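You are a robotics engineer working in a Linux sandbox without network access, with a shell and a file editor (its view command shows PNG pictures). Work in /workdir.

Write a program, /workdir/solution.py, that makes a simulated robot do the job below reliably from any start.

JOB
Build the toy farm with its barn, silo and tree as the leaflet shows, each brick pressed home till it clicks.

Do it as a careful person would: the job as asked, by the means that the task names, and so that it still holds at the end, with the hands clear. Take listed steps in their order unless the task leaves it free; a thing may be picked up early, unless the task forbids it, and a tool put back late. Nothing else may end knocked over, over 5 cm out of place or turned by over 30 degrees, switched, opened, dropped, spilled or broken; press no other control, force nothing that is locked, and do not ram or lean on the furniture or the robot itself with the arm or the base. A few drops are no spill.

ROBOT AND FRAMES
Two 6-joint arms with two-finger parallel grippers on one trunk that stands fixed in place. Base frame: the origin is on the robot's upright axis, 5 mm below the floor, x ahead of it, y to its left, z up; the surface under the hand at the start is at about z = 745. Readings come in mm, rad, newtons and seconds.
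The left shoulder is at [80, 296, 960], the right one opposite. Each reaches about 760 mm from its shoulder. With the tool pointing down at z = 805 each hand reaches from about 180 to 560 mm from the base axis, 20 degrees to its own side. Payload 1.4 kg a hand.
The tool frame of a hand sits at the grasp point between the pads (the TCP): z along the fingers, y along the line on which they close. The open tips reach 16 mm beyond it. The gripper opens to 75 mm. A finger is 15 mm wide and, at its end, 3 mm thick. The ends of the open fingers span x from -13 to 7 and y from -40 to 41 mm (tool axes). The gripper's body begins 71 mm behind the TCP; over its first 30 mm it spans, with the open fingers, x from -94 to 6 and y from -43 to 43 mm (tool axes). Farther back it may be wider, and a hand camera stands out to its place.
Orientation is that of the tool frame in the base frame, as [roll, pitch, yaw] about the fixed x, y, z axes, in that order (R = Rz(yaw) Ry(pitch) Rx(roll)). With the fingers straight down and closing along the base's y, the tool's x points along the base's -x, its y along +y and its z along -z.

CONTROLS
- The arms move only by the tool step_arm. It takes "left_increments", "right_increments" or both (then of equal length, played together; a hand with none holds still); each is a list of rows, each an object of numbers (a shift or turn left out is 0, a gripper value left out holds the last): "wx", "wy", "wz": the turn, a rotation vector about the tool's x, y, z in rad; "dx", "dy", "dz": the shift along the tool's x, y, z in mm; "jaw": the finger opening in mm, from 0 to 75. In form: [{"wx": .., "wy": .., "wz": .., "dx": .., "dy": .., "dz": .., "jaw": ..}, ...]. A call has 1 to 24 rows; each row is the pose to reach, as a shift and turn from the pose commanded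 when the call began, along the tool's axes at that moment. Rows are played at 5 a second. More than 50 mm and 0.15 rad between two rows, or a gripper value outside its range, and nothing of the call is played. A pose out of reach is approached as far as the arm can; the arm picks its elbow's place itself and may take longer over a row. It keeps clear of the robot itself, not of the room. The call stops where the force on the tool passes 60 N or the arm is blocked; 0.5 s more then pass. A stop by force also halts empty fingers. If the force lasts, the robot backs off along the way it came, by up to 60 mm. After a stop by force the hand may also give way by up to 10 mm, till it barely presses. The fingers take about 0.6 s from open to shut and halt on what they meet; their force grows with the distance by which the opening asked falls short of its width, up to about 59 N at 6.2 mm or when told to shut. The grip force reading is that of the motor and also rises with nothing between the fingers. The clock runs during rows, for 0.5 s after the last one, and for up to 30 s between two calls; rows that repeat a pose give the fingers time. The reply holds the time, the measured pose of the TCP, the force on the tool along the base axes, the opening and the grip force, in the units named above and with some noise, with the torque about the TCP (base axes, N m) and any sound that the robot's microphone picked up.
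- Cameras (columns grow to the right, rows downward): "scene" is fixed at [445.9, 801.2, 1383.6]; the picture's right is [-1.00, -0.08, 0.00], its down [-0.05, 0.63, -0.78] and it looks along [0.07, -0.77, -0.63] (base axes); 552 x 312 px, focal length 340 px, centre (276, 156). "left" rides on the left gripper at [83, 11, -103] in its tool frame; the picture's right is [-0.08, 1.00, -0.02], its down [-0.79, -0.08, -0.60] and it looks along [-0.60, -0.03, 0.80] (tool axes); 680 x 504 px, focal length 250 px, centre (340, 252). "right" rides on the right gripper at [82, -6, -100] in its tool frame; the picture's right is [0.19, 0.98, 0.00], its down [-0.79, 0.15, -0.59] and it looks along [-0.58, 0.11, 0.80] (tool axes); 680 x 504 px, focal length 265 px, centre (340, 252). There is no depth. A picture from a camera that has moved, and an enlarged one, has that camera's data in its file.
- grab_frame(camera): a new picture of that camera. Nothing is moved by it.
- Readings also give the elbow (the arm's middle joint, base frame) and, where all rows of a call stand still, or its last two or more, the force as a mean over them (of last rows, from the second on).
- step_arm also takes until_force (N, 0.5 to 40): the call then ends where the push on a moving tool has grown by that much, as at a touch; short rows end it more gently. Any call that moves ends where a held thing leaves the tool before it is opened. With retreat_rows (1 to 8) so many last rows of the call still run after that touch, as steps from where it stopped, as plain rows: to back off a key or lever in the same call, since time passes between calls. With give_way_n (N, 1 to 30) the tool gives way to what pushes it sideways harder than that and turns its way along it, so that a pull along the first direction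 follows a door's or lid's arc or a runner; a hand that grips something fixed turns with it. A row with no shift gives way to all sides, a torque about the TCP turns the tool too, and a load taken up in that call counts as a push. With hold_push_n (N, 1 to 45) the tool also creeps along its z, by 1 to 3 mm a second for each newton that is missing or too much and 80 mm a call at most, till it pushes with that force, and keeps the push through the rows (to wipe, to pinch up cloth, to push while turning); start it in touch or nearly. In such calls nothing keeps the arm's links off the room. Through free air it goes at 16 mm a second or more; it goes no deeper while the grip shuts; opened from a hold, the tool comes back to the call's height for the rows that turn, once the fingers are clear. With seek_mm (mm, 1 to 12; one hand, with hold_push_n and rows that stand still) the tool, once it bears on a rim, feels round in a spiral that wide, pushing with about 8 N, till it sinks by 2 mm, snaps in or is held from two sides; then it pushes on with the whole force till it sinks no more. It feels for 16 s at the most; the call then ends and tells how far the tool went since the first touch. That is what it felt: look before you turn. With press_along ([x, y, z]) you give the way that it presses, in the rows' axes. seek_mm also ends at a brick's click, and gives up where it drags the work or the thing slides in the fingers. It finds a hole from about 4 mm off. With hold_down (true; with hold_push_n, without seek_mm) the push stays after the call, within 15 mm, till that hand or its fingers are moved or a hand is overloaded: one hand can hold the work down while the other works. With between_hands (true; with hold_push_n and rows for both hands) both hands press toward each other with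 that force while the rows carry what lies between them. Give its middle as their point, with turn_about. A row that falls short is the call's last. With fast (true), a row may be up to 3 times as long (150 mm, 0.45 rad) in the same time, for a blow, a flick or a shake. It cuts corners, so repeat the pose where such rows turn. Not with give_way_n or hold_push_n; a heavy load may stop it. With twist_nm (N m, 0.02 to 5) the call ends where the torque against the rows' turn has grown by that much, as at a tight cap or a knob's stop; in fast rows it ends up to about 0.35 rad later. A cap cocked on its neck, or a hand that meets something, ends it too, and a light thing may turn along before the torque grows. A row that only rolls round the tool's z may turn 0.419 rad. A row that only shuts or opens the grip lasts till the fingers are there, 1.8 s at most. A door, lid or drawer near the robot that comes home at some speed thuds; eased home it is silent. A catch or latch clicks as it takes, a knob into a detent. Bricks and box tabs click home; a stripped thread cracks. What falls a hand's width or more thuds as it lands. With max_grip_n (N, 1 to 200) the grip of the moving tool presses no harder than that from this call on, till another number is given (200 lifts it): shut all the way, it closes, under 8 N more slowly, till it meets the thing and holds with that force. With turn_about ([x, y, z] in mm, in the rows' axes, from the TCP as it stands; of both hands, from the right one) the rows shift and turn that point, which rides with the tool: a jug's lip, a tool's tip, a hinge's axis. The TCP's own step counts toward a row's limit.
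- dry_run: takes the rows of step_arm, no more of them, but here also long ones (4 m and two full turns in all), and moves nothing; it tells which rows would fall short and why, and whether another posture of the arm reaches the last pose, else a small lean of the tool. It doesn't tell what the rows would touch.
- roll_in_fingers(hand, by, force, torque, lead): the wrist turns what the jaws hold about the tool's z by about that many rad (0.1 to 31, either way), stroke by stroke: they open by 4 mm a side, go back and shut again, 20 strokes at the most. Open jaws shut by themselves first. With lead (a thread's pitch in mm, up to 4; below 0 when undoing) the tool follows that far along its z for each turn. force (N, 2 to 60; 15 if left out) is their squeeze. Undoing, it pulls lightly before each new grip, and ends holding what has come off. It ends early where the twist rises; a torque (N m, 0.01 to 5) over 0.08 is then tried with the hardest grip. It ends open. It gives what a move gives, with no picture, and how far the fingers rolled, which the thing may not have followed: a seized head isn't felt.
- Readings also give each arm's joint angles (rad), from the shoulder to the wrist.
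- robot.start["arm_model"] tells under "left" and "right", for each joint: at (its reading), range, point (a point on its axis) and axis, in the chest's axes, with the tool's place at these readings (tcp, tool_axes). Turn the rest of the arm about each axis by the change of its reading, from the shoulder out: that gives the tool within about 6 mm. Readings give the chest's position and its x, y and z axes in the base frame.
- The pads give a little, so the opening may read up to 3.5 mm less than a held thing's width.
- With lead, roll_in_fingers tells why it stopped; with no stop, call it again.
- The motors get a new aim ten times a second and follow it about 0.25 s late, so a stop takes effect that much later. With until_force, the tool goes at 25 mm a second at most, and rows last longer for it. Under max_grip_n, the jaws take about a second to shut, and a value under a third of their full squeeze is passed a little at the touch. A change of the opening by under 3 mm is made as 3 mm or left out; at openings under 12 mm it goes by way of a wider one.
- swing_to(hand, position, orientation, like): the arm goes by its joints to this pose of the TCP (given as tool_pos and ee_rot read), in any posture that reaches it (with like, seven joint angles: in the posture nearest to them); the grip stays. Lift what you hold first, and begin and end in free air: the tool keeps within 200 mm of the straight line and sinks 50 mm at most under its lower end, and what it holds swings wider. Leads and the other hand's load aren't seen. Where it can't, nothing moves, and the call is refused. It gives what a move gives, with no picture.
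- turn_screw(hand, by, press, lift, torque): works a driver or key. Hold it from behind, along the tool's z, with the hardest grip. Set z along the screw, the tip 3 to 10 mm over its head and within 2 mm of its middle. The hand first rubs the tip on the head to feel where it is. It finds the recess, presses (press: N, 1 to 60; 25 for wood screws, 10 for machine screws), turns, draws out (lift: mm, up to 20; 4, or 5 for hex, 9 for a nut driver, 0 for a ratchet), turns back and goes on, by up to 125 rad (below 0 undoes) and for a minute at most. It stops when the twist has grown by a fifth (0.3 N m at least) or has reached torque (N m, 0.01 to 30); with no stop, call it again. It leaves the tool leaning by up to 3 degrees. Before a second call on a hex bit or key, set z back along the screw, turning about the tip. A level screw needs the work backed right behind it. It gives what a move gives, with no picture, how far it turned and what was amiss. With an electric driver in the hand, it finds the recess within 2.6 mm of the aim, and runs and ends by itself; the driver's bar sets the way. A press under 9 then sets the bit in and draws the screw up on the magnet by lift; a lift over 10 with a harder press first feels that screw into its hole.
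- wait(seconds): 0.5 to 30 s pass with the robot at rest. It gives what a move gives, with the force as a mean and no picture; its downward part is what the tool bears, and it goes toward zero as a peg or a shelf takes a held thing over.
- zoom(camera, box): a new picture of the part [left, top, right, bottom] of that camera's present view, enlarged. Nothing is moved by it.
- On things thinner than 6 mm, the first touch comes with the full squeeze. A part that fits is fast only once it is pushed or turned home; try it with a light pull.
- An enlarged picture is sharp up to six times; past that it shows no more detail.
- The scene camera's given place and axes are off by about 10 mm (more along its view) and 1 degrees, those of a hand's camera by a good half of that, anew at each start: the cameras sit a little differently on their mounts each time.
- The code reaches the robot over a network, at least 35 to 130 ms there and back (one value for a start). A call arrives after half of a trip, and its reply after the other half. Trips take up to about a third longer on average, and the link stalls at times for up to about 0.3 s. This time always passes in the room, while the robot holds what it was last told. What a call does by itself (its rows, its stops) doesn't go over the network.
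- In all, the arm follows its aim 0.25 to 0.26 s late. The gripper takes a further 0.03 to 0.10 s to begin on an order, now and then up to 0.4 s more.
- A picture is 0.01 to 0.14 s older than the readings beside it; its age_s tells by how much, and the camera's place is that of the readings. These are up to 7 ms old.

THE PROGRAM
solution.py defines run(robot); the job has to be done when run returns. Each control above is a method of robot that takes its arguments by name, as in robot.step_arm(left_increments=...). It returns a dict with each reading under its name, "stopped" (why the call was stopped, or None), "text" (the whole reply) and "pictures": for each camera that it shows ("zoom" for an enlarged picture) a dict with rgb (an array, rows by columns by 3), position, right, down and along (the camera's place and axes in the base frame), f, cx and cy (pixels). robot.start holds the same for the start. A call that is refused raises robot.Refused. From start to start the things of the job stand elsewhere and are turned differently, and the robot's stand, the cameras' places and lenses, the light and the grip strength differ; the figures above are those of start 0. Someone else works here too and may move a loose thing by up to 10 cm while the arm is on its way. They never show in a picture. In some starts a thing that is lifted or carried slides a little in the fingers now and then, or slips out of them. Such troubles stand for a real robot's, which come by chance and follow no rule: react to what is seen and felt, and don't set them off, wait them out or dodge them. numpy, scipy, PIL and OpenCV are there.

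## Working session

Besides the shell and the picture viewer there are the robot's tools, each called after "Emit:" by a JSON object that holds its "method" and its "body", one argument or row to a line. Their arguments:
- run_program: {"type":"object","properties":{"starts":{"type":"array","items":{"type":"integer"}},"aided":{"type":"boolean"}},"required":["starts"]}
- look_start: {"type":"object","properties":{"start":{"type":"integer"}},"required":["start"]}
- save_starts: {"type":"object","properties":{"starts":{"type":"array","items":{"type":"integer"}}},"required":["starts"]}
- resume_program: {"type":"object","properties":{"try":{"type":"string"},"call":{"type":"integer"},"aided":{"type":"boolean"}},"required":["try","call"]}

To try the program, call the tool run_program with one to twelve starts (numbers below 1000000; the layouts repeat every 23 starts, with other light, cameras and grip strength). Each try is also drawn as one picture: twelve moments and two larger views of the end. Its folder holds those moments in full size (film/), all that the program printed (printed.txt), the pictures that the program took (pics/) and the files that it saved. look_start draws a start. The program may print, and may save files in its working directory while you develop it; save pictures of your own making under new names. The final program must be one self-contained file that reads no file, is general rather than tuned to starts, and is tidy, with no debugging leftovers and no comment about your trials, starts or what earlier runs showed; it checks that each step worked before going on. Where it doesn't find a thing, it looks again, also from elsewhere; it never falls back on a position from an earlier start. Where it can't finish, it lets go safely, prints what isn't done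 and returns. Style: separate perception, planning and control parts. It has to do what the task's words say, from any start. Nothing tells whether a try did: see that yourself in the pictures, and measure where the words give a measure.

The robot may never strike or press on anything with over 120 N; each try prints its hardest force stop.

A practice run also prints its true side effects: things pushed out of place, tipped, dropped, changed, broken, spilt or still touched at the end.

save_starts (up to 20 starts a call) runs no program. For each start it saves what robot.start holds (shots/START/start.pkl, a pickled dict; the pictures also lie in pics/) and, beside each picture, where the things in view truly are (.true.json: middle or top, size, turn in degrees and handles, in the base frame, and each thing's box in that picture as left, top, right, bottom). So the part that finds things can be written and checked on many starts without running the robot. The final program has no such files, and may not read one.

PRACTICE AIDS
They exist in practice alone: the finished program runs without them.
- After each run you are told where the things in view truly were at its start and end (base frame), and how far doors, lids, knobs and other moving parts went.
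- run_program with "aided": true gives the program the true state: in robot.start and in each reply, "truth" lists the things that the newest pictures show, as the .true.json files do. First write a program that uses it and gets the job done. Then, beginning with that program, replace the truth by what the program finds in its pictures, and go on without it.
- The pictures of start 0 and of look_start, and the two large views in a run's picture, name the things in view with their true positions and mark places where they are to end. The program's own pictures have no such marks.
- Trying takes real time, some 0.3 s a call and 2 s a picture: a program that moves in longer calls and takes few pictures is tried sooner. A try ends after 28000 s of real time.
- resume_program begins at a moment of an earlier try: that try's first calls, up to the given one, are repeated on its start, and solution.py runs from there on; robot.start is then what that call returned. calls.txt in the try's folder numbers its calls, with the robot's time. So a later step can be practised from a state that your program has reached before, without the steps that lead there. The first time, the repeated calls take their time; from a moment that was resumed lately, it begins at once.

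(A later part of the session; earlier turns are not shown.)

```bash
cd /workdir && ls && wc -l src/* && cat src/70_job.py
```

```text
dev
exp
pics
runs
shots
solution.py
src
src_bak_015
src_bak_020
src_bak_025
src_bak_027
src_bak_029
src_bak_031
start0
view
   110 src/10_geometry.py
   197 src/20_pieces.py
   143 src/25_robot.py
   207 src/30_vision.py
   251 src/35_find.py
   100 src/37_strays.py
   130 src/40_calibration.py
   274 src/45_scene.py
   290 src/50_control.py
   434 src/60_planning.py
   601 src/70_job.py
  2737 total
# ======================================================================================
# The job: moving about and looking
# ======================================================================================

SURVEY_BOXES = [(155, 0, 525, 274), (0, 0, 370, 274), (310, 0, 680, 274)]
# Spots that the left hand's camera is pointed at, in rounds; the right one takes their mirror images.
SURVEY_SPOTS = [[(300, 250), (460, 300), (650, 250)], [(620, 450), (420, 520), (260, 480), (200, 330)], [(320, 40), (600, 40)]]
BASE_SPOTS = [(460, 0), (600, 0), (460, 200), (460, -200), (330, 0)]


def disc(point, radius):
    return point + radius * direction(np.arange(8) * np.pi / 4)


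class Scout:
    """Takes the hands from place to place, one at a time, and keeps the scene up to date with their cameras."""

    def __init__(self, arms, scene):
        self.arms, self.scene, self.parked = arms, scene, set()

    def park(self, arm):
        if arm not in self.parked:
            side = np.sign(arm.linkage.foot[1])
            rest = hand_pose([290, side * 460, self.scene.table + 170], side * 0.6)
            arm.follow(route(self.scene, arm, rest, FULLY_OPEN), FULLY_OPEN)
            self.parked.add(arm)

    def go(self, arm, grip, opening=None):
        """Takes a hand to a grip frame, once the other arm is out of the way."""
        for other in self.arms:
            if other is not arm:
                self.park(other)
        self.parked.discard(arm)
        arm.follow(route(self.scene, arm, grip, max(arm.opening, opening or 0)), opening)

    def go_to_see(self, arm, point, height, turn=0.0, tilt=10 * DEG):
        grip = vantage(self.scene, arm, np.array([*point[:2], self.scene.table]), height, turn, tilt)
        if grip is not None:
            self.go(arm, grip, None if arm.load else FULLY_OPEN)
        return grip is not None

    def nearest_arm(self, point):
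        """The arm to look at a point with: the one that holds a piece, or else the nearer one."""
        return min(self.arms, key=lambda arm: (not arm.load, norm(point - arm.linkage.foot)))

    def find_base(self, arm):
        scene = self.scene
        spots = [] if scene.base is None else [scene.base[:2, 3]]
        for turn, spot in itertools.product((0, 0.8), spots + BASE_SPOTS):
            if self.go_to_see(arm, spot, 270, turn) and any(scene.sight_base(arm, arm.look(box=box)) for box in SURVEY_BOXES):
                return
        raise Setback("the base plate was not found")

    def view_base(self, arm, height, turn=0.0, tilt=10 * DEG):
        """A close view in which the whole farm was found, or None."""
        scene = self.scene
        if self.go_to_see(arm, scene.base[:3, 3], height, turn, tilt):
            view = arm.look(apply(scene.base, list(itertools.product(*zip(scene.farm.low, scene.farm.high)))))
            if scene.sight_base(arm, view):
                return view
        return None

    def calibrate(self):
        """Learns the arms' errors from views of the base plate, and over again if it was moved meanwhile."""
        for arm in self.arms:
            spot = arm.linkage.foot * [0, 0.5, 0] + [430, 0, 0]
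            if not any(self.go_to_see(arm, spot, 270, turn) and arm.find_mount() for turn in (0, 0.6, -0.6)):
                print(f"The {arm.side} camera does not show the fingers clearly; going by its given place.")
        for _ in range(3):
            self.scene.surveyor.start_afresh()
            for arm in self.arms[::-1]:
                self.find_base(arm)
                for height, turn, tilt in ((190, -60, 0), (200, 0, 30), (190, 60, 10), (180, 0, 0)):
                    if not self.view_base(arm, height, turn * DEG, tilt * DEG):
                        self.find_base(arm)
            if self.view_base(self.arms[1], 200) and not self.scene.surveyor.surprised:
                return
            SHOW('CALIBRATE AGAIN')  #DBG

    def examine(self, arm, view, for_strays):
        """Notes the pieces in a view, and looks closer at each patch that has the colour of one that is still missing."""
        scene = self.scene
        scene.sight_pieces(view)
        for kind in filter(scene.tones.get, scene.missing() * for_strays):
            for point in scene.leads(view, kind):
                if kind in scene.missing():
                    SHOW('  lead', kind, point)  #DBG
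                    scene.sight_stray(arm.look(disc(point, 25 + 1.5 * SHAPES[kind].radius)), kind, point)

    def survey(self, turn=0.0, height=290, for_strays=False):
        """Looks over the table until no piece is missing."""
        for number, spots in enumerate(SURVEY_SPOTS):
            for arm, (x, y) in itertools.product(self.arms[::1 if number % 2 else -1], spots):
                spot = x, y * np.sign(arm.linkage.foot[1])
                if self.scene.missing() and self.go_to_see(arm, spot, height, turn, 5 * DEG):
                    for box in SURVEY_BOXES:
                        self.examine(arm, arm.look(box=box), for_strays)

    def inspect(self, point, radius=100, turn=0.0, for_strays=False):
        arm = self.nearest_arm(point)
        if self.go_to_see(arm, point, 90 + radius, turn) or self.go_to_see(arm, point, 290, turn):
            view = arm.look(disc(point, radius))
            if norm(point[:2] - self.scene.base[:2, 3]) < radius:
                self.scene.sight_base(arm, view)
            self.examine(arm, view, for_strays)

    def take_stock(self, wanted):
        """Makes the known pieces agree with what the design still needs, as far as looking can."""
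        scene = self.scene
        if not len(scene.ground):
            self.survey()
            scene.mark_ground()
        for kind in SHAPES:
            for piece in scene.stock(kind)[0]:
                if scene.stock(kind)[1] > 0 and piece in scene.pieces and not piece.confirmed:
                    SHOW('SURPLUS', piece.kind, piece.middle)  #DBG
                    self.inspect(piece.middle)
            for piece in scene.stock(kind)[0]:
                piece.confirmed = scene.stock(kind)[1] > 0
        spots, scene.lost_at = scene.lost_at, []
        for (radius, turn), spot in itertools.product(((150, 0), (110, 1.2), (110, -1.2)), spots):
            if scene.missing():
                SHOW('SEARCH', scene.missing(), spot)  #DBG
                self.inspect(spot, radius, turn, for_strays=True)
        for turn, height in ((0, 290), (0.9, 250), (-0.9, 250)):
            if looks(wanted) in scene.missing():
                self.survey(turn, height, for_strays=True)
        if looks(wanted) in scene.missing():
            raise Defeat(f"a {wanted} is missing")


# ======================================================================================
# The job: handling the pieces
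# ======================================================================================

PRESS_FORCES = (12, 18, 24, 30, 38, 46)
TIPS = np.zeros(3)
# Heights above its seat at which a piece is seen to be home, and to ride on the studs' rims.
HOME, ON_RIMS = 1.2, 3.3


def studs_entered(shape, off):
    """Whether a piece that rests at this pose in its seat's frame has the studs in it."""
    height = off[2, 3] + 0.8 * max(norm(off[:2, 3]) - 0.45, 0)
    if lean_of(off) > 3 * DEG:
        height += lean_of(off) * shape.radius + 0.6
    return height < STUD_HEIGHT - 0.3


class Handler:
    """The things that a hand does with a piece or with the base plate. Each raises a Setback if it fails."""

    def __init__(self, scene, scout, ear):
        self.scene, self.scout, self.ear = scene, scout, ear
        self.press_again = False

    @property
    def all_home(self):
        return not self.press_again and not self.ear.open_joints

    def approach(self, arm, piece, grasp):
        """Goes to above a piece and makes sure that it still lies as planned, with room for the fingers."""
        scene, planned, opening = self.scene, piece.place, grasp.opening()
        self.scout.go(arm, raised(planned @ grasp.grip, grasp.hover), opening)
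        view = arm.look(disc(piece.middle, piece.shape.radius + 45))
        scene.sight_pieces(view)
        if piece in scene.pieces:
            scene.sight_piece(arm, view, piece)
        gap = pose_gap(planned, piece.place)
        turn = wrap(gap[5], piece.shape.period)
        piece.place = piece.place @ flat_pose(0, 0, 0, turn - gap[5])
        SHOW('  approach', piece in scene.pieces, gap[:3], turn / DEG)  #DBG
        if piece not in scene.pieces or norm(gap[:2]) > 10 or abs(turn) > 8 * DEG:
            raise Setback(f"the {piece.kind} is not where it was")
        if hand_clearance(scene, arm, [piece.place @ grasp.grip], opening, ignore=[piece]) < -2:
            raise Setback(f"there is no room to take the {piece.kind}")

    def pick(self, arm, piece, grasp):
        shape = piece.shape
        SHOW('PICK', piece.kind, arm.side, piece.middle, 'tilt', grasp.tilt / DEG, 'width', grasp.width)  #DBG
        self.approach(arm, piece, grasp)
        arm.settle(raised(piece.place @ grasp.grip, 22), grasp.room / 4.5, 5, 3)
        arm.move(raised(piece.place @ grasp.grip, 1.5 if shape.height > PLATE_HEIGHT else 3))
        if not self.scene.sight_piece(arm, arm.look(apply(piece.place, shape.outline)), piece):
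            raise Setback(f"the {piece.kind} is not between the fingers")
        arm.settle(piece.place @ grasp.grip, 1.8, 1.5 if shape.height > PLATE_HEIGHT else 0.8)
        arm.ease(0)
        SHOW('  gripped', arm.opening, TW(inverse(arm.grip) @ piece.place @ grasp.grip))  #DBG
        if not grasp.fits(arm.opening):
            self.scene.forget(piece)
            self.let_go(arm, grasp.opening())
            raise Setback(f"the fingers did not close squarely on the {piece.kind}")
        self.scene.pieces.remove(piece)
        arm.load = Load(piece, grasp, between_pads(shape, inverse(arm.grip) @ piece.place))
        arm.move(raised(arm.grip, 15))

    def check_load(self, arm, also=np.empty((0, 3))):
        """A view of the held piece and of some other points, or None if the piece is not seen to sit well in the fingers."""
        piece = arm.load.piece
        if arm.empty:
            raise Setback(f"the {piece.kind} has slipped out of the fingers")
        view = arm.take_picture(arm.frame_around(np.vstack([apply(arm.carried, piece.shape.outline), also])))
        return view if arm.load.grasp.fits(arm.opening) and self.scene.sight_load(arm, view) else None

    def let_go(self, arm, opening):
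        arm.ease()
        arm.ease(opening)
        arm.load = None

    def put_down(self, arm, place):
        """Sets the held piece on the table. Unless it is known to stand there, it has to be looked for again."""
        scene, load, piece = self.scene, arm.load, arm.load.piece
        SHOW('PUT', load.piece.kind, place[:3, 3], 'lean', lean_of(place) / DEG)  #DBG
        self.scout.go(arm, raised(place @ inverse(load.in_hand), 15 + piece.stray * piece.shape.radius / 2))
        sure = self.check_load(arm)
        grip = place @ inverse(load.in_hand)
        if hand_clearance(scene, arm, [grip], load.grasp.width) < 0:
            sure, grip = False, raised(place @ load.grasp.grip, 2)
        arm.push([raised(grip, height) for height in (14, 8, 3, 0, -1, -1)], [0, 0, 0, 1, 2, 2], load.in_hand[:3, 3])
        SHOW('  put z', arm.carried[2, 3] - place[2, 3], 'lean', lean_of(arm.carried) / DEG, bool(sure))  #DBG
        if sure and arm.carried[2, 3] > place[2, 3] + 5:
            raise Setback(f"something lies where the {piece.kind} was to go")
        piece.place = flat_pose(*arm.carried[:2, 3], scene.table, yaw_of(arm.carried))
        self.let_go(arm, load.grasp.opening() if sure else FULLY_OPEN)
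        scene.pieces.append(piece)
        if piece.stray or not sure:
            scene.forget(piece)
        arm.move(raised(arm.grip, 30))

    def drag(self, piece, arm, first, last):
        """Draws a piece across the table under the shut fingers."""
        SHOW('DRAG', piece.kind, arm.side, piece.middle, last[:3, 3] - first[:3, 3], first[:3, 2])  #DBG
        arm.set_fingers(0)
        self.scout.go(arm, raised(first, DRAG_HOVER))
        arm.push([raised(first, height) for height in (14, 7, 2, -2, -3)], [0, 0, 0, 2, 3], TIPS)
        SHOW('  drag contact', TW(pose_gap(first, arm.grip)), arm.force)  #DBG
        shift = last[:3, 3] - first[:3, 3]
        grips = shifted(raised(first, -3), np.linspace(0, shift, int(norm(shift) / 10) + 2))
        arm.push(grips, [3] * len(grips), TIPS)
        SHOW('  drag end', TW(pose_gap(last, arm.grip)), arm.force)  #DBG
        self.scene.lost_at.append(piece.middle)
        piece.place = shifted(piece.place, (arm.grip[:3, 3] - first[:3, 3]) * [1, 1, 0])
        arm.ease()
        arm.move(raised(arm.grip, DRAG_HOVER))
        if piece.stray:
            self.scene.surveyor.plate_may_have_moved()
            self.scout.find_base(arm)
        self.scout.inspect(piece.middle)

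    def shift_base(self, arm, grip, shift):
        """Slides the base plate over the table, holding it by its studs."""
        scene = self.scene
        planned = scene.base
        SHOW('SHIFT BASE', arm.side, shift, TW(grip))  #DBG
        self.scout.go(arm, raised(planned @ grip, 20), STUD_GRIP + 4)
        if not scene.sight_base(arm, arm.look(disc((planned @ grip)[:3, 3], 70))) or not about_same(planned, scene.base):
            raise BaseMoved()
        arm.settle(raised(scene.base @ grip, 6), 1.0, 1.5)
        arm.push([scene.base @ grip] * 2, [1, 2], TIPS)
        SHOW('  base contact', TW(pose_gap(scene.base @ grip, arm.grip)))  #DBG
        arm.set_fingers(0)
        start = arm.grip
        grips = shifted(start, np.linspace(0, shift, int(norm(shift) / 10) + 2))
        try:
            arm.push([*grips, grips[-1]], [1] * (len(grips) + 1), TIPS)
        finally:
            SHOW('  base end', arm.opening, TW(pose_gap(grips[-1], arm.grip)))  #DBG
            self.let_go(arm, STUD_GRIP + 4)
            scene.surveyor.plate_may_have_moved((arm.grip - start)[:3, 3] * [1, 1, 0])
            scene.base = scene.surveyor.base
        arm.move(raised(arm.grip, HOVER))
        self.scout.find_base(arm)
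        SHOW('  base left', TW(pose_gap(scene.base, shifted(planned, shift))))  #DBG

    def sight_seat(self, arm, seat, learn=False):
        """Looks at the held piece and the plate together, and gives the piece's pose in its seat's frame."""
        scene = self.scene
        before = scene.base
        view = self.check_load(arm, disc(apply(before, seat[:3, 3] * [0.75, 0.75, 0]), 58))
< truncated lines 309-316 >
... @ inverse(arm.load.in_hand)

    def set_on_studs(self, arm, seat, aside, nudge):
        """Lines the piece up just over its studs, lowers it, and gives its pose in its seat's frame."""
        scene, load = self.scene, arm.load
        arm.settle(self.grip_over(arm, seat, 7.5, 1.5 * aside), 2.0, 1.8)
        for within in (0.3, 0.4, 0.5, 0.6):
            off = self.sight_seat(arm, seat)
            SHOW('  aligned', np.round(TW(off), 2).tolist())  #DBG
            gap, foot = off[2, 3] - STUD_HEIGHT, load.in_hand[:3, 3]
            if studs_entered(load.piece.shape, raised(off, 0.3)):
                break
            if lean_of(off) > 2.5 * DEG or gap > 9:
                arm.settle(self.grip_over(arm, seat, 8, 2.5 * aside), 1.5, 1.8)
                continue
            if gap < 1:
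                arm.hop(2.5 - gap)
                gap = 2.5
            leeway = aside * max(0.0, gap * arm.slant(foot) @ scene.base[:3, :3] @ aside)
            if arm.line_up(self.grip_over(arm, seat, STUD_HEIGHT, leeway + nudge), foot, load.piece.shape.radius, within):
                break
        load.on_studs, self.ear.clicked = True, False
        self.ear.count(1)
        scene.surveyor.plate_may_have_moved()
        arm.land(self.grip_over(arm, seat, STUD_HEIGHT, nudge), foot, 7)
        off = self.sight_seat(arm, seat)
        SHOW('  touch', load.piece.kind, np.round(TW(off), 2).tolist(), arm.force)  #DBG
        return off

    def press_held(self, arm, seat, height, insist):
        """Presses the piece down harder and harder, keeping it square. Tells whether it has gone past the studs' rims."""
        for force in PRESS_FORCES:
            if height < HOME and (self.ear.clicked or force > 30):
                break
            square = pose(self.grip_over(arm, seat, 0), arm.grip[:3, 3])
            arm.push([square] * 2, [force - 2, force], arm.load.in_hand[:3, 3])
            if self.ear.clicked or force >= 30:
                height = self.sight_seat(arm, seat)[2, 3]
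                SHOW('  press' if self.ear.clicked else '  pressed so far', force, np.round(TW(inverse(self.scene.base @ seat) @ arm.carried), 2).tolist(), arm.force)  #DBG
                if force >= 30 and height > ON_RIMS and not insist:
                    return False
        self.press_again = height > HOME
        return True

    def attach(self, arm, seat):
        """Carries the held piece to its seat, presses it onto the studs and lets go."""
        load = arm.load
        aside, nudge = away_from_neighbours(self.scene, load.step), np.zeros(3)
        SHOW('PLACE', load.step, arm.side, aside)  #DBG
        load.tries += 1
        self.scout.go(arm, self.grip_over(arm, seat, SEAT_HOVER if norm(aside) else 18, 4 * aside))
        self.sight_seat(arm, seat, learn=True)
        SHOW('  hover', TW(inverse(self.scene.base @ seat) @ arm.carried))  #DBG
        if norm(aside):
            arm.settle(self.grip_over(arm, seat, 26, 4 * aside), 2.5, 3)
            arm.move(self.grip_over(arm, seat, 8, 4 * aside))
        for count in range(5):
            off = self.set_on_studs(arm, seat, aside, nudge)
            if (studs_entered(load.piece.shape, off) or not self.ear.open_joints) and self.press_held(arm, seat, off[2, 3], count > 2):
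                return self.leave_on_studs(arm)
            SHOW('  missed')  #DBG
            load.on_studs, nudge = False, -0.35 * unit(seat[:3, :2] @ off[:2, 3])
            self.ear.count(-1)
            arm.ease()
            arm.hop(2.5)
        raise Setback(f"the {load.step} does not go onto its studs")

    def leave_on_studs(self, arm):
        scene, load = self.scene, arm.load
        before = arm.grip  #DBG
        arm.release(load.grasp.opening(TIGHT_ROOM), load.in_hand[:3, 3])
        SHOW('  released', TW(pose_gap(before, arm.grip)), arm.opening)  #DBG
        if arm.opening < load.grasp.width + 2:
            arm.set_fingers(load.grasp.opening(TIGHT_ROOM))
        arm.load, scene.last_piece = None, load.piece
        scene.set_built(scene.built + [load.step])
        self.press_again |= load.step in TOP_PIECES
        arm.move(raised(arm.grip, 35))

    def sight_built(self, arm, step):
        """The pose of a piece of the farm in its seat's frame, or None if it is not seen there."""
        scene = self.scene
        view = arm.look(np.vstack([apply(scene.base @ step.seat, step.shape.outline),
                                   disc(apply(scene.base, step.seat[:3, 3] * [0.75, 0.75, 0]), 58)]))
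        before = scene.base
        if not scene.sight_base(arm, view, False, before) or not about_same(before, scene.base):
            raise BaseMoved()
        return scene.sight_built(view, step)

    def press_at(self, arm, top, edge):
        """Presses with an edge of the shut fingertips in a grip frame: firmly, and harder while a click is still owed."""
        arm.ease(0)
        arm.settle(raised(top, 5), 1.5, 2)
        self.scene.surveyor.plate_may_have_moved()
        arm.land(top, edge, 7)
        for force in PRESS_FORCES:
            if force < 30 or self.ear.open_joints:
                arm.push([pose(top, arm.grip[:3, 3])] * 2, [force - 2, force], edge)
                SHOW('  tip press', force, arm.force, TW(pose_gap(top, arm.grip)))  #DBG
        arm.ease()
        arm.move(raised(arm.grip, 24))

    def press_with_fingertips(self, step):
        """Presses a piece of the farm home, with all that lies under it, if its top can be got at.

        A click between two calls goes unheard, so a piece that sits flush and bears the hardest press is home too.
        """
        scene, ear, off = self.scene, self.ear, None
        for point, flush in zip(apply(step.seat, press_points(step.shape)), (0.4, 0.7, 1.0)):
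            plan = plan_press(scene, self.scout.arms, point)
            if not plan:
                continue
            arm, grip, edge = plan
            SHOW('TIP PRESS', step, arm.side, point, lean_of(grip) / DEG, 'open', ear.open_joints)  #DBG
            self.scout.go(arm, raised(scene.base @ grip, 24), 40)
            off = self.sight_built(arm, step)
            if step is scene.built[-1] and ear.open_joints and (off is None or norm(off[:2, 3]) > 2.5):
                scene.unbuild_last(off)
                ear.count(-1)
                self.press_again = False
                raise Setback(f"the {step} is not on its studs")
            off = pose() if off is None else off
            ear.count(off[2, 3] > 1.5 * HOME and not ear.open_joints)
            self.press_at(arm, raised(scene.base @ grip, max(off[2, 3], 0)), edge)
            if off[2, 3] < flush and not ear.clicked:
                ear.note("click")
            if not ear.open_joints or off[2, 3] < flush:
                return
        if off is not None:
            raise Setback(f"the {step} did not click")

    def press_home(self):
        """Presses on the top pieces, the newest first, till all that was loose has clicked."""
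        for step in self.scene.built[::-1]:
            self.press_with_fingertips(step)
            if not self.ear.open_joints:
                break
        self.ear.open_joints, self.press_again = 0, False


# ======================================================================================
# The job: what to do next
# ======================================================================================


class Builder:
    """Works through the design, and finds back to a safe state after each setback."""

    def __init__(self, robot):
        ear = Ear()
        self.arms = [Arm(robot, side, ear) for side in ("left", "right")]
        self.scene = Scene([arm.calibration for arm in self.arms])
        self.scout = Scout(self.arms, self.scene)
        self.handler = Handler(self.scene, self.scout, ear)
        self.site, self.approved = None, False

    def ferry(self, piece, onward, keep_clear):
        plan = plan_ferry(self.scene, piece, takings(self.scene, self.arms, piece), onward, keep_clear)
        if plan:
            arm, grasp, place = plan
            self.handler.pick(arm, piece, grasp)
            self.handler.put_down(arm, place)
        return bool(plan)

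    def drag(self, piece):
        self.scout.inspect(piece.middle, turn=0.7 * piece.stray)
        if piece not in self.scene.pieces:
            raise Setback(f"the {piece.kind} is not where it was")
        plan = plan_drag(self.scene, self.arms, piece)
        if plan:
            self.handler.drag(piece, *plan)
        return bool(plan)

    def bring_nearer(self, pieces, onward, keep_clear):
        """Moves one of the pieces to where it is of more use, or else one that hems them in."""
        pieces = sorted(pieces, key=lambda piece: norm(piece.middle - self.scout.nearest_arm(piece.middle).linkage.foot))
        if not (any(self.ferry(piece, onward, keep_clear) for piece in pieces) or any(map(self.drag, pieces))
                or any(self.ferry(other, {}, keep_clear) or self.drag(other) for other in neighbours(self.scene, pieces))):
            self.scene.forget(pieces[0])
            raise Setback(f"the {pieces[0].kind} cannot be reached")

    def prepare_site(self):
        """Does the next thing toward a base plate on which the arms reach every seat."""
        scene = self.scene
        shift = plan_base_shift(scene, self.arms)
        plan = norm(shift) and plan_base_grip(scene, self.arms, shift)
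        if pieces_in_way(scene, shift):
            self.bring_nearer(pieces_in_way(scene, shift), {}, swept_by_base(scene, shift))
        elif plan:
            self.handler.shift_base(*plan, shift)
        else:
            self.site = scene.base

    def put_aside(self, arm, onward):
        scene, load = self.scene, arm.load
        load.piece.place = arm.carried
        plan = plan_ferry(scene, load.piece, {(arm, load.grasp): 0}, onward, swept_by_base(scene, 0))
        if not plan:
            raise Setback(f"there is no room to put the {load.piece.kind} down")
        self.handler.put_down(arm, plan[2])

    def deliver(self, arm, step):
        """Attaches the held piece if that can be done, or else puts it down."""
        load = arm.load
        seats = seatings(self.scene, self.arms, step) if load.step is step else {}
        if (arm, load.grasp) in seats and load.tries < 2:
            self.handler.attach(arm, seats[arm, load.grasp][1])
        else:
            self.put_aside(arm, costs_of(seats))

    def advance(self, step):
        """Does the next thing that a step needs."""
        scene = self.scene
        for arm in self.arms:
            if arm.load:
                return self.deliver(arm, step)
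        if not self.handler.all_home:
            return self.handler.press_home()
        self.scout.take_stock(step.kind)
        strays = [piece for piece in scene.pieces if piece.stray]
        if strays:
            return self.bring_nearer(strays, {}, swept_by_base(scene, 0))
        if self.site is None or not about_same(self.site, scene.base):
            return self.prepare_site()
        seats = seatings(scene, self.arms, step)
        if not seats:
            self.site = None
            raise Setback(f"no hand can get at the seat of the {step}")
        plan = plan_fetch(scene, self.arms, seats, scene.candidates(step.kind))
        if not plan:
            return self.bring_nearer(scene.candidates(step.kind), costs_of(seats), swept_by_base(scene, 0))
        piece, arm, grasp, seat = plan
        self.handler.pick(arm, piece, grasp)
        arm.load.step = step
        return self.handler.attach(arm, seat)

    def recover(self, setback):
        """Gets the hands into free air, and looks at what the setback may have changed."""
        scene = self.scene
        for arm in self.arms:
            if arm in self.scout.parked:
                continue
            scene.mishaps.append(arm.calibration.grip(arm.goal))
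            if arm.load and arm.load.on_studs:
                self.handler.leave_on_studs(arm)
            arm.ease()
            if arm.load and arm.empty:
                SHOW('DROPPED', arm.load.piece.kind, arm.carried[:3, 3] - UP * scene.table, inverse(scene.base) @ arm.carried[:, 3])  #DBG
                scene.lost_at.append(np.r_[arm.carried[:2, 3], scene.table])
                arm.load = None
            arm.move(raised(arm.grip, HOVER))
            if isinstance(setback, BaseMoved):
                self.scout.find_base(arm)
            elif arm.load:
                self.scout.inspect(np.r_[arm.carried[:2, 3], scene.table])

    def persist(self, action, done, patience):
        """Repeats an action until something is done, recovering from setbacks on the way."""
        trouble = None
        for _ in range(patience):
            CHECK(self)  #DBG
            try:
                if trouble:
                    self.recover(trouble)
                    trouble = None
                if not done():
                    action()
            except Setback as setback:
                SHOW('SETBACK', setback)  #DBG
                print(f"Setback: {setback}.")
                trouble = setback
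            if done() and not trouble:
                return
        raise Defeat(trouble or "there was no headway")

    def review(self):
        """Looks over the finished farm, from other sides too if a top piece is not seen in its place."""
        amiss = [step for step in TOP_PIECES if step.seat[2, 3] > BASE.height]
        for turn in (0, 0.9, -0.9):
            view = self.scout.view_base(self.scout.nearest_arm(self.scene.base[:3, 3]), 270, turn)
            offsets = {step: view and self.scene.sight_built(view, step) for step in amiss}
            amiss = [step for step, off in offsets.items() if off is None or norm(off[:3, 3]) > ON_RIMS]
            if not amiss:
                self.approved = True
                return
        raise Setback(f"the {amiss[0]} is not seen in its place")

    def build(self):
        scene = self.scene
        self.persist(self.scout.calibrate, lambda: scene.base is not None, 4)
        for step in DESIGN:
            self.persist(lambda: self.advance(step), lambda: step in scene.built and self.handler.all_home, 24)
            scene.mishaps.clear()
        self.persist(self.review, lambda: self.approved, 2)

    def withdraw(self):
        """Puts down what is still held, and takes the hands clear."""
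        for arm in sorted(self.arms, key=lambda arm: not arm.load):
            if arm.load:
                self.put_aside(arm, {})
            self.scout.park(arm)

    def finish(self):
        self.persist(self.withdraw, lambda: len(self.scout.parked) == len(self.arms), 6)


def run(robot):
    builder = Builder(robot)
    for stage in (builder.build, builder.finish):
        try:
            stage()
        except Defeat as defeat:
            print(f"Giving up: {defeat}.")
    left = ", ".join(map(str, builder.scene.to_build)) or "the last check"
    print("The farm is built." if builder.approved else f"Not done: {left}.")
```

```bash
cd /workdir && cat src/60_planning.py
```

```text
# ======================================================================================
# Planning
# ======================================================================================

LEAST_SPARE = 8.0
EASY_SWING = 0.95
HOPELESS = 7.5
GRASP_TILTS = np.array([8, 0, 16, -10, 24, 32, 39]) * DEG
ROLL_TILTS = np.linspace(-48, 48, 13) * DEG
ROLLED_HANDS = np.array([hand_pose((0, 0, 0), 0, tilt) for tilt in np.arange(-180, 180, 3) * DEG])
STEEPEST_PRESS = 25 * DEG
HOVER = 42.0
SEAT_HOVER = 30.0
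FINGER_ROOM = 18.0
TIGHT_ROOM = 8.0
EASY_REACH = 490.0
BETWEEN_ARMS = np.array([390.0, 0.0])
DRAG_HOVER = 25.0
STUD_GRIP = 3 * PITCH + 2 * STUD_RADIUS


@dataclass(eq=False)
class Grasp:
    """The grip frame in a piece's frame, the width between the fingers, and the piece's pose on a spot when put down."""
    grip: np.ndarray
    width: float
    tilt: float
    cost: float
    rest: np.ndarray
    room: float = FINGER_ROOM

    def opening(self, room=None):
        return min(self.width + (room or self.room), FULLY_OPEN)

    def fits(self, opening):
        return -3.5 < opening - self.width < 1.5

    @property
    def hover(self):
        """From how high above the grasp the camera sees the piece steeply enough."""
        return HOVER + max(0.0, self.tilt / DEG - 20) * 1.5

    @property
    def grips_at_rest(self):
        """The grip frames that a spot has to allow: to put the piece down, and to roll it on if it is not upright yet."""
        grip = self.rest @ self.grip
        tilt = np.clip(np.arcsin(grip[0, 2]), -GRASP_TILTS[-2], GRASP_TILTS[-2])
        return [grip, hand_pose(UP * 12, 0, -tilt)][:1 + (lean_of(self.rest) > 60 * DEG)]


def grasps_of(shape):
    """All the ways to take an upright piece by two of its sides."""
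    grasps = []
    turn = {"round": 15, "slope": 180}.get(shape.form, 90)
    depths = [(11.0, 0.0), (8.0, 1.0)] if shape.height > PLATE_HEIGHT else [(4.6, 0.0)]
    for heading, tilt, (depth, cost) in itertools.product(np.arange(0, 360, turn) * DEG, GRASP_TILTS, depths):
        width = 2 * shape.half[int(abs(np.cos(heading)) > 0.7)]
        if width > FULLY_OPEN - 10 or (shape is ROUND and cost):
            continue
        along = (depth / 2) * np.tan(tilt) * (tilt > 0) - depth / 6
        tip = direction(heading) * along + UP * (shape.height - depth + FINGER_FRONT * abs(np.sin(tilt)))
        tip[0] -= 2.0 * (shape is SLOPE)
        cost += ((tilt - GRASP_TILTS[0]) / (14 * DEG)) ** 2 + 1.5 * (width > 50)
        grasps.append(Grasp(hand_pose(tip, heading, tilt), width, tilt, cost, pose()))
    return grasps


GRASPS = {shape: grasps_of(shape) for shape in set(SHAPES.values())}


def best_rest(arm, shape, grip, opening):
    """The cost of what is left to do once a gripped piece is let go on the table in the best pose, and that pose."""
    hand, rests = hand_points(opening, arm.mount), ROLLED_HANDS @ inverse(grip)
    centres = rests @ np.r_[shape.centre, 1]
    floors = (rests[:, 2, :3] @ shape.outline.T).min(1) + rests[:, 2, 3]
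    # Once it is let go, the piece topples for as long as its centre sinks.
    ends = starts = np.arange(len(rests))
    for _ in range(len(rests) // 4):
        choices = ends[:, None] + [0, -1, 1]
        ends = choices[starts, np.take(centres[:, 2] - floors, choices, mode="wrap").argmin(1)]
    rolls_left = np.searchsorted((-0.9, 0.5), -np.take(rests[:, 2, 2], ends, mode="wrap"))
    costs = sum(3 * np.roll(rolls_left, by) for by in (-3, -1, 1, 3)) + 6 * np.arccos(rests[:, 2, 2].clip(-1, 1))
    costs += 0.03 * np.abs(ends - starts)
    costs[(ROLLED_HANDS[:, 2, :3] @ hand.T - 2 * hand_margins(hand)).min(1) < floors - 1] = np.inf
    best = costs.argmin()
    return costs[best], shifted(rests[best], -np.r_[centres[best, :2], floors[best]])


def righting_grasps(arm, piece):
    """Ways to take a piece however it lies, and to roll it toward upright about the line between the fingers."""
    shape, axes = piece.shape, piece.place[:3, :3].T
    outline, centre = apply(piece.place, shape.outline), apply(piece.place, UP * shape.top / 2)
    core = apply(piece.place, shape.centre * [2, 1, 1])
    closings = list(zip(axes, [*2 * shape.half, shape.top]))
    if shape is ROUND:
        level = unit(np.cross(axes[2], UP + 0.01))
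        closings[:2] = [(rotation(axes[2] * spin) @ level, 2 * shape.radius) for spin in np.arange(0, 180, 30) * DEG]
    grasps = []
    for (axis, width), sense in itertools.product(closings, (1, -1)):
        if abs(axis[2]) > 0.6 or width > FULLY_OPEN - 10:
            continue
        up = unit(UP - axis * axis[2])
        frame = pose(np.stack([np.cross(sense * axis, up), sense * axis, up], 1), core + axis * (axis @ (centre - core)))
        low = apply(inverse(frame), outline).min(0)
        holds = [(0, 6), (0, 1), (0, -2.5)] if shape.height > PLATE_HEIGHT else [(0, 6), (-0.6, 6), (0.6, 6)]
        for tilt, (ahead, depth) in itertools.product(ROLL_TILTS, holds[:1] if shape is ROUND and abs(axes[2, 2]) < 0.7 else holds):
            tip = np.array([ahead * low[0] + max(depth, 1) * np.sin(tilt), 0, -depth * np.cos(tilt)])
            tip[2] = max(tip[2], low[2] + 1.8 + FINGER_FRONT * abs(np.sin(tilt)))
            grip = inverse(piece.place) @ frame @ hand_pose(tip, 0, tilt)
            cost, rest = best_rest(arm, shape, grip, width + FINGER_ROOM)
            cost += 2 * tilt ** 2 + 6 * abs(axis[2]) + abs(ahead) + (6 - depth) ** 2 / 16
            grasps += [Grasp(grip, width, tilt, cost, rest), Grasp(grip, width, tilt, cost + 6, rest, TIGHT_ROOM)]
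    return [grasp for grasp in grasps if np.isfinite(grasp.cost)]


def reach_cost(arm, grips, lift=0.0, opening=FULLY_OPEN):
    """How awkward grip frames are for an arm, also when lifted; infinite where it can't or shouldn't go."""
    cost = 0.0
    for frames in (grips, raised(grips, lift))[:1 + bool(np.any(lift))]:
        angles, spare = arm.calibration.reach(frames)
        room = body_room(np.array([frames, arm.linkage.forward(angles)]), opening, arm.mount, arm.linkage.foot).min(0)
        strain = (20 / spare.clip(1)) ** 2 + (40 / room.clip(1)) ** 2
        cost = np.maximum(cost, np.where(np.minimum(spare, room) < LEAST_SPARE, np.inf, strain))
    return cost + 0.15 * angles[..., 5] ** 2 + ((angles[..., 0] - EASY_SWING).clip(0) / 0.1) ** 2


def hand_margins(points):
    """The room to keep around points of the grip frame; their places are less sure the farther they are from the tips."""
    return 0.7 + 0.04 * norm(points[:, [0, 2]])


def hand_clearance(scene, arm, grips, opening, load=None, ignore=()):
    """The room that the hand, with the outline of its load, has in the tightest of some grip frames."""
    points = hand_points(opening, arm.mount)
    points = points if load is None else np.vstack([points, load])
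    margins = np.tile(hand_margins(points), len(grips))
    points = np.vstack([apply(grip, points) for grip in grips])
    if (points[:, 2] - 2 * margins).min() < scene.table - 5:
        return -1.0
    return scene.clearance(points, margins, ignore)


def crowding_cost(scene, arm, grip, openings, ignore=()):
    """How tight it is for the hand to come straight down to a grip frame; infinite if it would touch."""
    grips = [raised(grip, height) for height in (0, 6, 14, 28)]
    room = min(hand_clearance(scene, arm, grips, opening, ignore=ignore) for opening in openings)
    return 4 / (room + 1) + mishap_cost(scene, grip) if room > 0 else np.inf


def mishap_cost(scene, grip):
    """Makes a new try differ from those that failed."""
    gaps = [pose_gap(grip, mishap) for mishap in scene.mishaps]
    return sum(3 * np.exp(-(norm(gap[:2]) / 40) ** 2 - (norm(gap[3:]) / (25 * DEG)) ** 2) for gap in gaps)


def sight_cost(scene, arm, shape, place, grasp):
    """How much of a grasped piece the farm hides from the hand's camera; infinite if the robot's shelf hides it."""
    eye, points = (place @ grasp.grip @ arm.mount)[:3, 3], apply(raised(place, STUD_HEIGHT), shape.skin * [0.9, 0.9, 1])
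    share = scene.behind_farm(points, eye, studs=False).mean()
    return np.inf if behind_shelf(points, eye).any() else 8 * share ** 2 / (1.01 - share)


def route(scene, arm, goal, opening):
    """Joint angles that take the hand to a grip frame: up, across no higher than needed, and down."""
    load = arm.load and apply(arm.load.in_hand, arm.load.piece.shape.skin)
    start, end = arm.angles, arm.calibration.angles(goal)
    count = int(max(np.abs(end - start).max() / 0.1, norm(goal[:3, 3] - arm.grip[:3, 3]) / 32)) + 2
    shares = np.linspace(0, 1, count + 1)
    shares = 0.6 * shares + 0.2 * (1 - np.cos(np.pi * shares))
    across = arm.calibration.grip(start + shares[:, None] * (end - start))
    heights = across[[0, -1], 2, 3]
    for level in heights.max() + np.array([0, 12, 25, 45, 70, 100, 140]):
        across[:, 2, 3] = level
        up, down = (np.linspace(0, height - level, int(np.ceil((level - height) / 25)) + 1) for height in heights)
        grips = [raised(across[0], z) for z in up[-2::-1]] + list(across[1:]) + [raised(across[-1], z) for z in down[1:]]
        path = arm.calibration.angles(np.array(grips))
        ends = arm.calibration.angles(across)
        swept = arm.calibration.grip(np.linspace(ends[:-1], ends[1:], 3, endpoint=False).reshape(-1, 6))
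        room = min(hand_clearance(scene, arm, swept, opening, load), body_room(swept, opening, arm.mount, arm.linkage.foot).min())
        if room > min(9, norm(goal[:2, 3] - arm.grip[:2, 3]) / 10):
            break
    return path


def vantage(scene, arm, point, height, turn=0.0, tilt=10 * DEG):
    """A grip frame from which the camera sees a point clear of the fingers, as like the one asked for as can be."""
    away = point - arm.linkage.foot
    options = sorted(itertools.product(np.arange(-90, 91, 15) * DEG, np.arange(-20, 46, 5) * DEG),
                     key=lambda option: abs(option[0] - turn) + 2 * abs(option[1] - tilt))
    for turn, tilt in options:
        heading = np.arctan2(away[1], away[0]) + turn
        camera = point + height * (UP - direction(heading) * np.tan(tilt + 16 * DEG))
        grip = hand_pose(camera, heading, tilt) @ pose(None, -arm.mount[:3, 3])
        if camera[0] > SHELF_HALF[0] and np.isfinite(reach_cost(arm, grip)):
            if hand_clearance(scene, arm, [grip], FULLY_OPEN) > 10:
                return grip
    return None


def seats_of(step):
    """A step's seat, in each turn that leaves the piece looking the same."""
    return [step.seat @ flat_pose(0, 0, 0, yaw) for yaw in np.arange(0, 6.2, step.shape.period)]


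def seatings(scene, arms, step):
    """For each arm and grasp that can press the step's piece home: the cost, and the seat in the plate's frame."""
    best = {}
    for arm, seat in itertools.product(arms, seats_of(step)):
        for grasp in GRASPS[step.shape]:
            grip = scene.base @ seat @ grasp.grip
            cost = 2 * reach_cost(arm, grip, SEAT_HOVER) + grasp.cost
            if grasp.tilt < STEEPEST_PRESS and cost < best.get((arm, grasp), [np.inf])[0]:
                cost += crowding_cost(scene, arm, grip, (grasp.width, grasp.opening(TIGHT_ROOM)))
                cost += sight_cost(scene, arm, step.shape, scene.base @ seat, grasp)
                if cost < best.get((arm, grasp), [np.inf])[0]:
                    best[arm, grasp] = cost, seat
    return best


def press_points(shape):
    """Where the fingertips can press on a piece: its middle first."""
    if shape is SLOPE:
        return np.array([[-5.5, y, shape.top] for y in (0, -PITCH, PITCH)])
    length = np.eye(3)[shape.half.argmax()] * max(shape.half.max() - PITCH, PITCH / 2)
    return UP * shape.top + np.outer((0, -1, 1), length)


def plan_press(scene, arms, point):
    """An arm and a grip frame, in the plate's frame, that set the shut fingertips on a point of the farm, or None."""
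    if scene.farm.distance(point + UP[None] * 3)[0] < 0:
        return None
    plans = []
    for arm, heading, tilt in itertools.product(arms, np.arange(4) * np.pi / 2, GRASP_TILTS):
        grip = hand_pose(point, heading, tilt) @ pose(None, -pressing_edge(tilt))
        hover = raised(scene.base @ grip, STUD_HEIGHT)
        cost = reach_cost(arm, hover, SEAT_HOVER) + 10 * abs(tilt)
        cost += crowding_cost(scene, arm, hover, [0])
        if np.isfinite(cost):
            plans.append((cost, (arm, grip, pressing_edge(tilt))))
    return min(plans, key=lambda plan: plan[0])[1] if plans else None


def pressing_edge(tilt):
    """The point of the fingertips that bears on a level face."""
    return np.array([FINGER_FRONT * np.sign(tilt), 0, 0])


def takings(scene, arms, piece):
    """The cost of each arm and grasp that can take a piece where it lies."""
    costs = {}
    for arm in arms:
        for grasp in righting_grasps(arm, piece) if piece.stray else GRASPS[piece.shape]:
            grip = piece.place @ grasp.grip
            cost = reach_cost(arm, grip, grasp.hover)
            if np.isfinite(cost):
                cost += crowding_cost(scene, arm, grip, [grasp.opening()], [piece])
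            if np.isfinite(cost):
                cost += sight_cost(scene, arm, piece.shape, piece.place, grasp)
            if np.isfinite(cost) and mishap_cost(scene, grip) < HOPELESS:
                costs[arm, grasp] = cost
    return costs


def costs_of(seats):
    return {key: cost for key, (cost, _) in seats.items()}


def plan_fetch(scene, arms, seats, pieces):
    """The best way to take one of the pieces straight to its seat: piece, arm, grasp and seat, or None."""
    plans = []
    for piece in pieces:
        for (arm, grasp), cost in takings(scene, arms, piece).items():
            if (arm, grasp) in seats:
                seat_cost, seat = seats[arm, grasp]
                plans.append((cost + seat_cost + norm(piece.middle - scene.base[:3, 3]) / 300, (piece, arm, grasp, seat)))
    return min(plans, key=lambda plan: plan[0])[1] if plans else None


def free_spots(scene, piece, keep_clear):
    """Places on the table where a piece can be put down, and the room around each."""
    low, high = scene.ground.min(0), scene.ground.max(0)
    spots = np.mgrid[low[0]:high[0]:18, low[1]:high[1]:18].reshape(2, -1).T
    room = -inside_by(keep_clear, spots) - 8
    for other in scene.pieces:
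        if other is not piece:
            room = np.minimum(room, norm(spots - other.middle[:2]) - other.shape.radius)
    room -= piece.shape.radius
    usable = (room > 8) & (inside_by(scene.ground, spots) > piece.shape.radius)
    return spots[usable], room[usable]


def plan_ferry(scene, piece, takes, onward, keep_clear):
    """One of the ways to take a piece, and where to put it for one of the onward ones: arm, grasp and place, or None.

    Failing that, the place is one that is easy to reach and near the middle between the arms.
    """
    takes = {key: cost + key[1].cost for key, cost in takes.items()}
    spots, room = free_spots(scene, piece, keep_clear)
    if not takes or not len(spots):
        return None
    yaws = np.arange(0, 2 * np.pi, np.pi / 6)
    places = np.array([pose(rotation(UP * yaw), np.c_[spots, np.full(len(spots), scene.table)]) for yaw in yaws])

    def costs_at_places(options):
        chosen = varied(options)
        return chosen, np.array([options[arm, grasp] + sum(reach_cost(arm, places @ grip, grasp.hover) for grip in grasp.grips_at_rest)
                                 for arm, grasp in chosen])

    choices, put = costs_at_places(takes)
    detour = 30 + norm(spots - BETWEEN_ARMS) / 20 + 100 * (norm(spots - piece.middle[:2]) < 40)
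    again = np.minimum(costs_at_places(onward)[1].min(0), detour) if onward else 0
    total = put + again + 40 / room + norm(spots - piece.middle[:2]) / 200
    least, plan = np.inf, None
    for index in np.argsort(total, axis=None)[:1500]:
        if total.flat[index] + 0.5 >= least:
            break
        choice, *where = np.unravel_index(index, total.shape)
        (arm, grasp), place = choices[choice], places[tuple(where)]
        cost = total.flat[index] + sight_cost(scene, arm, piece.shape, place @ grasp.rest, grasp)
        cost += sum(crowding_cost(scene, arm, place @ grip, [grasp.opening()], [piece]) for grip in grasp.grips_at_rest)
        if cost < least:
            least, plan = cost, (arm, grasp, place @ grasp.rest)
    SHOW('  ferry cost', least)  #DBG
    return plan


def varied(options, most=24):
    """The cheapest options and an even choice of the others."""
    ranked = sorted(options, key=options.get)
    return ranked[:most // 2] + ranked[most // 2::max(1, len(ranked) * 2 // most)]


def neighbours(scene, pieces):
    """The other pieces that lie so near to some pieces that they may be in the hand's way, the nearest first."""
    gaps = {other: min(norm(other.middle - piece.middle) - piece.shape.radius for piece in pieces) - other.shape.radius
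            for other in scene.pieces if other not in pieces}
    return [other for other in sorted(gaps, key=gaps.get) if gaps[other] < 40]


def wanted_drag(scene, arm, piece):
    """The way that frees a piece from the buildings or the robot's shelf, or that brings it within easy reach."""
    local = apply(inverse(scene.base), piece.middle)
    ways = direction(np.arange(24) * np.pi / 12)
    if scene.buildings and scene.buildings.distance(local[None])[0] < piece.shape.radius + 25:
        room = sum(scene.buildings.distance(local + ways * length) for length in (15, 30, 60))
        return 60 * scene.base[:3, :3] @ ways[room.argmax()]
    if piece.middle[0] < SHELF_HALF[0] + 90 and abs(piece.middle[1]) < SHELF_HALF[1] + 50:
        return 80 * ways[0]
    away = (piece.middle - arm.linkage.foot) * [1, 1, 0]
    return -unit(away) * np.clip(norm(away) - EASY_REACH, 40, 200)


def plan_drag(scene, arms, piece):
    """A way to draw a piece along under the shut fingers without tipping it: the arm and its first and last grip frame, or None."""
    plans, outline = [], apply(piece.place, piece.shape.outline)
    for arm in arms:
        way = wanted_drag(scene, arm, piece)
        tip = outline[outline[:, 2] > outline[:, 2].max() - 2].mean(0) - 4 * unit(way)
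        pulls = []
        for swerve, share in itertools.product(np.arange(-60, 61, 15) * DEG, (1, 0.7, 0.4)):
            shift = rotation(UP * swerve) @ way * share
            tipping = -inside_by(outline, tip + 0.9 * np.ptp(outline[:, 2]) * unit(shift))
            pulls.append((3 * abs(swerve) + 8 * (1 - share) + 0.7 * max(tipping, 0), shift))
        for tilt, roll in itertools.product(np.arange(5, 66, 5) * DEG, np.array([-130, -100, -70, 0, 70, 100, 130]) * DEG):
            first = hand_pose(tip + 2 * UP, np.arctan2(-way[1], -way[0]), tilt) @ flat_pose(0, 0, 0, roll)
            cost = reach_cost(arm, first, DRAG_HOVER, 0) + 3 * abs(tilt - 20 * DEG) + 8 * np.cos(roll) ** 4
            if np.isfinite(cost):
                plans += [(cost + 3 * mishap_cost(scene, first) + extra, arm, first, shift) for extra, shift in pulls]
    ignore = [piece, BASE] if piece.stray else [piece]
    for _, arm, first, shift in sorted(plans, key=lambda plan: plan[0]):
        shifts = np.linspace(0, shift, int(norm(shift) / 10) + 2)
        trail, grips = (apply(piece.place, piece.shape.skin) + shifts[2:, None]).reshape(-1, 3), shifted(first, shifts)
        if inside_by(scene.ground, piece.middle + shift) > 0 and scene.clearance(trail, np.full(len(trail), 6), ignore) > 0:
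            if np.isfinite(reach_cost(arm, grips[-1], 0, 0)) and hand_clearance(scene, arm, grips, 0, ignore=[piece]) > 0:
                return arm, first, grips[-1]
    return None


def plan_base_grip(scene, arms, shift):
    """An arm and a grip frame, in the plate's frame, that hold the plate by its studs all through a shift."""
    plans = []
    for arm, heading, tilt in itertools.product(arms, np.arange(4) * np.pi / 2, GRASP_TILTS):
        aside = direction(heading + np.pi / 2)
        points = BASE.studs + aside * PITCH / 2
        points = points[np.abs(points @ aside) < np.abs(aside[:2] @ BASE.half) - STUD_GRIP / 2]
        tips = points + direction(heading) * np.clip(8 * tilt, -3, 3) + UP * (FINGER_FRONT * abs(np.sin(tilt)) - STUD_HEIGHT)
        grips = hand_pose(tips, heading, tilt)
        costs = np.maximum(*(reach_cost(arm, shifted(scene.base, end) @ grips, HOVER) for end in (0, shift)))
        plans += zip(costs + norm(points) / 20 + 3 * abs(tilt), itertools.repeat(arm), grips)
    for cost, arm, grip in sorted(plans, key=lambda plan: plan[0]):
        grips = shifted(scene.base @ grip, np.linspace(0, shift, 12))
        if np.isfinite(cost) and hand_clearance(scene, arm, grips, STUD_GRIP + 4, ignore=[BASE]) > 0:
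            return arm, grip
    return None


def plan_base_shift(scene, arms):
    """The shift of the base plate, as small as will do, after which the arms reach every seat with ease."""
    shifts = np.mgrid[-240:241:12, -240:241:12, :1].reshape(3, -1).T
    corners = apply(scene.base, BASE.corners)
    shifts = shifts[inside_by(scene.ground, corners + shifts[:, None]).min(1) > -5]
    bases = shifted(scene.base, shifts)[:, None]
    cost = norm(shifts) / 120 + 1.0 * (norm(shifts) > 0)
    worst = np.zeros(len(shifts))
    for step in scene.to_build:
        grips = np.array([seat @ grasp.grip for seat in seats_of(step)[:1] for grasp in GRASPS[step.shape]
                          if grasp.cost < 0.5 and abs(grasp.grip[1, 1]) > (0.8 if step.shape is ROUND else 0.99)])
        easiest = np.min([reach_cost(arm, raised(bases @ grips, SEAT_HOVER)).min(1) for arm in arms], 0)
        worst = np.maximum(worst, easiest.clip(0, 50))
    cost += 2 * worst
    for index in np.argsort(cost)[:200]:
        cost[index] += 0.5 * len(pieces_in_way(scene, shifts[index])) - 100
    SHOW('base shift', shifts[cost.argmin()], 'worst', worst[cost.argmin()], 'unmoved', worst[norm(shifts) == 0])  #DBG
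    return shifts[cost.argmin()]


def swept_by_base(scene, shift):
    corners = apply(scene.base, BASE.corners)
    return np.vstack([corners, corners + shift])


def pieces_in_way(scene, shift):
    if not norm(shift):
        return []
    swept = swept_by_base(scene, shift)
    return [piece for piece in scene.pieces if inside_by(swept, apply(piece.place, piece.shape.skin)).max() > -12]


def away_from_neighbours(scene, step):
    """A level unit vector in the plate's frame that leads away from pieces right beside the seat, or zero."""
    beside = [step.seat[:3, 3] - other.seat[:3, 3] for other in scene.built]
    return unit(sum((gap * [1, 0, 0] for gap in beside if abs(gap[2]) < 1 and norm(gap) < 2.2 * PITCH), np.zeros(3)))
```

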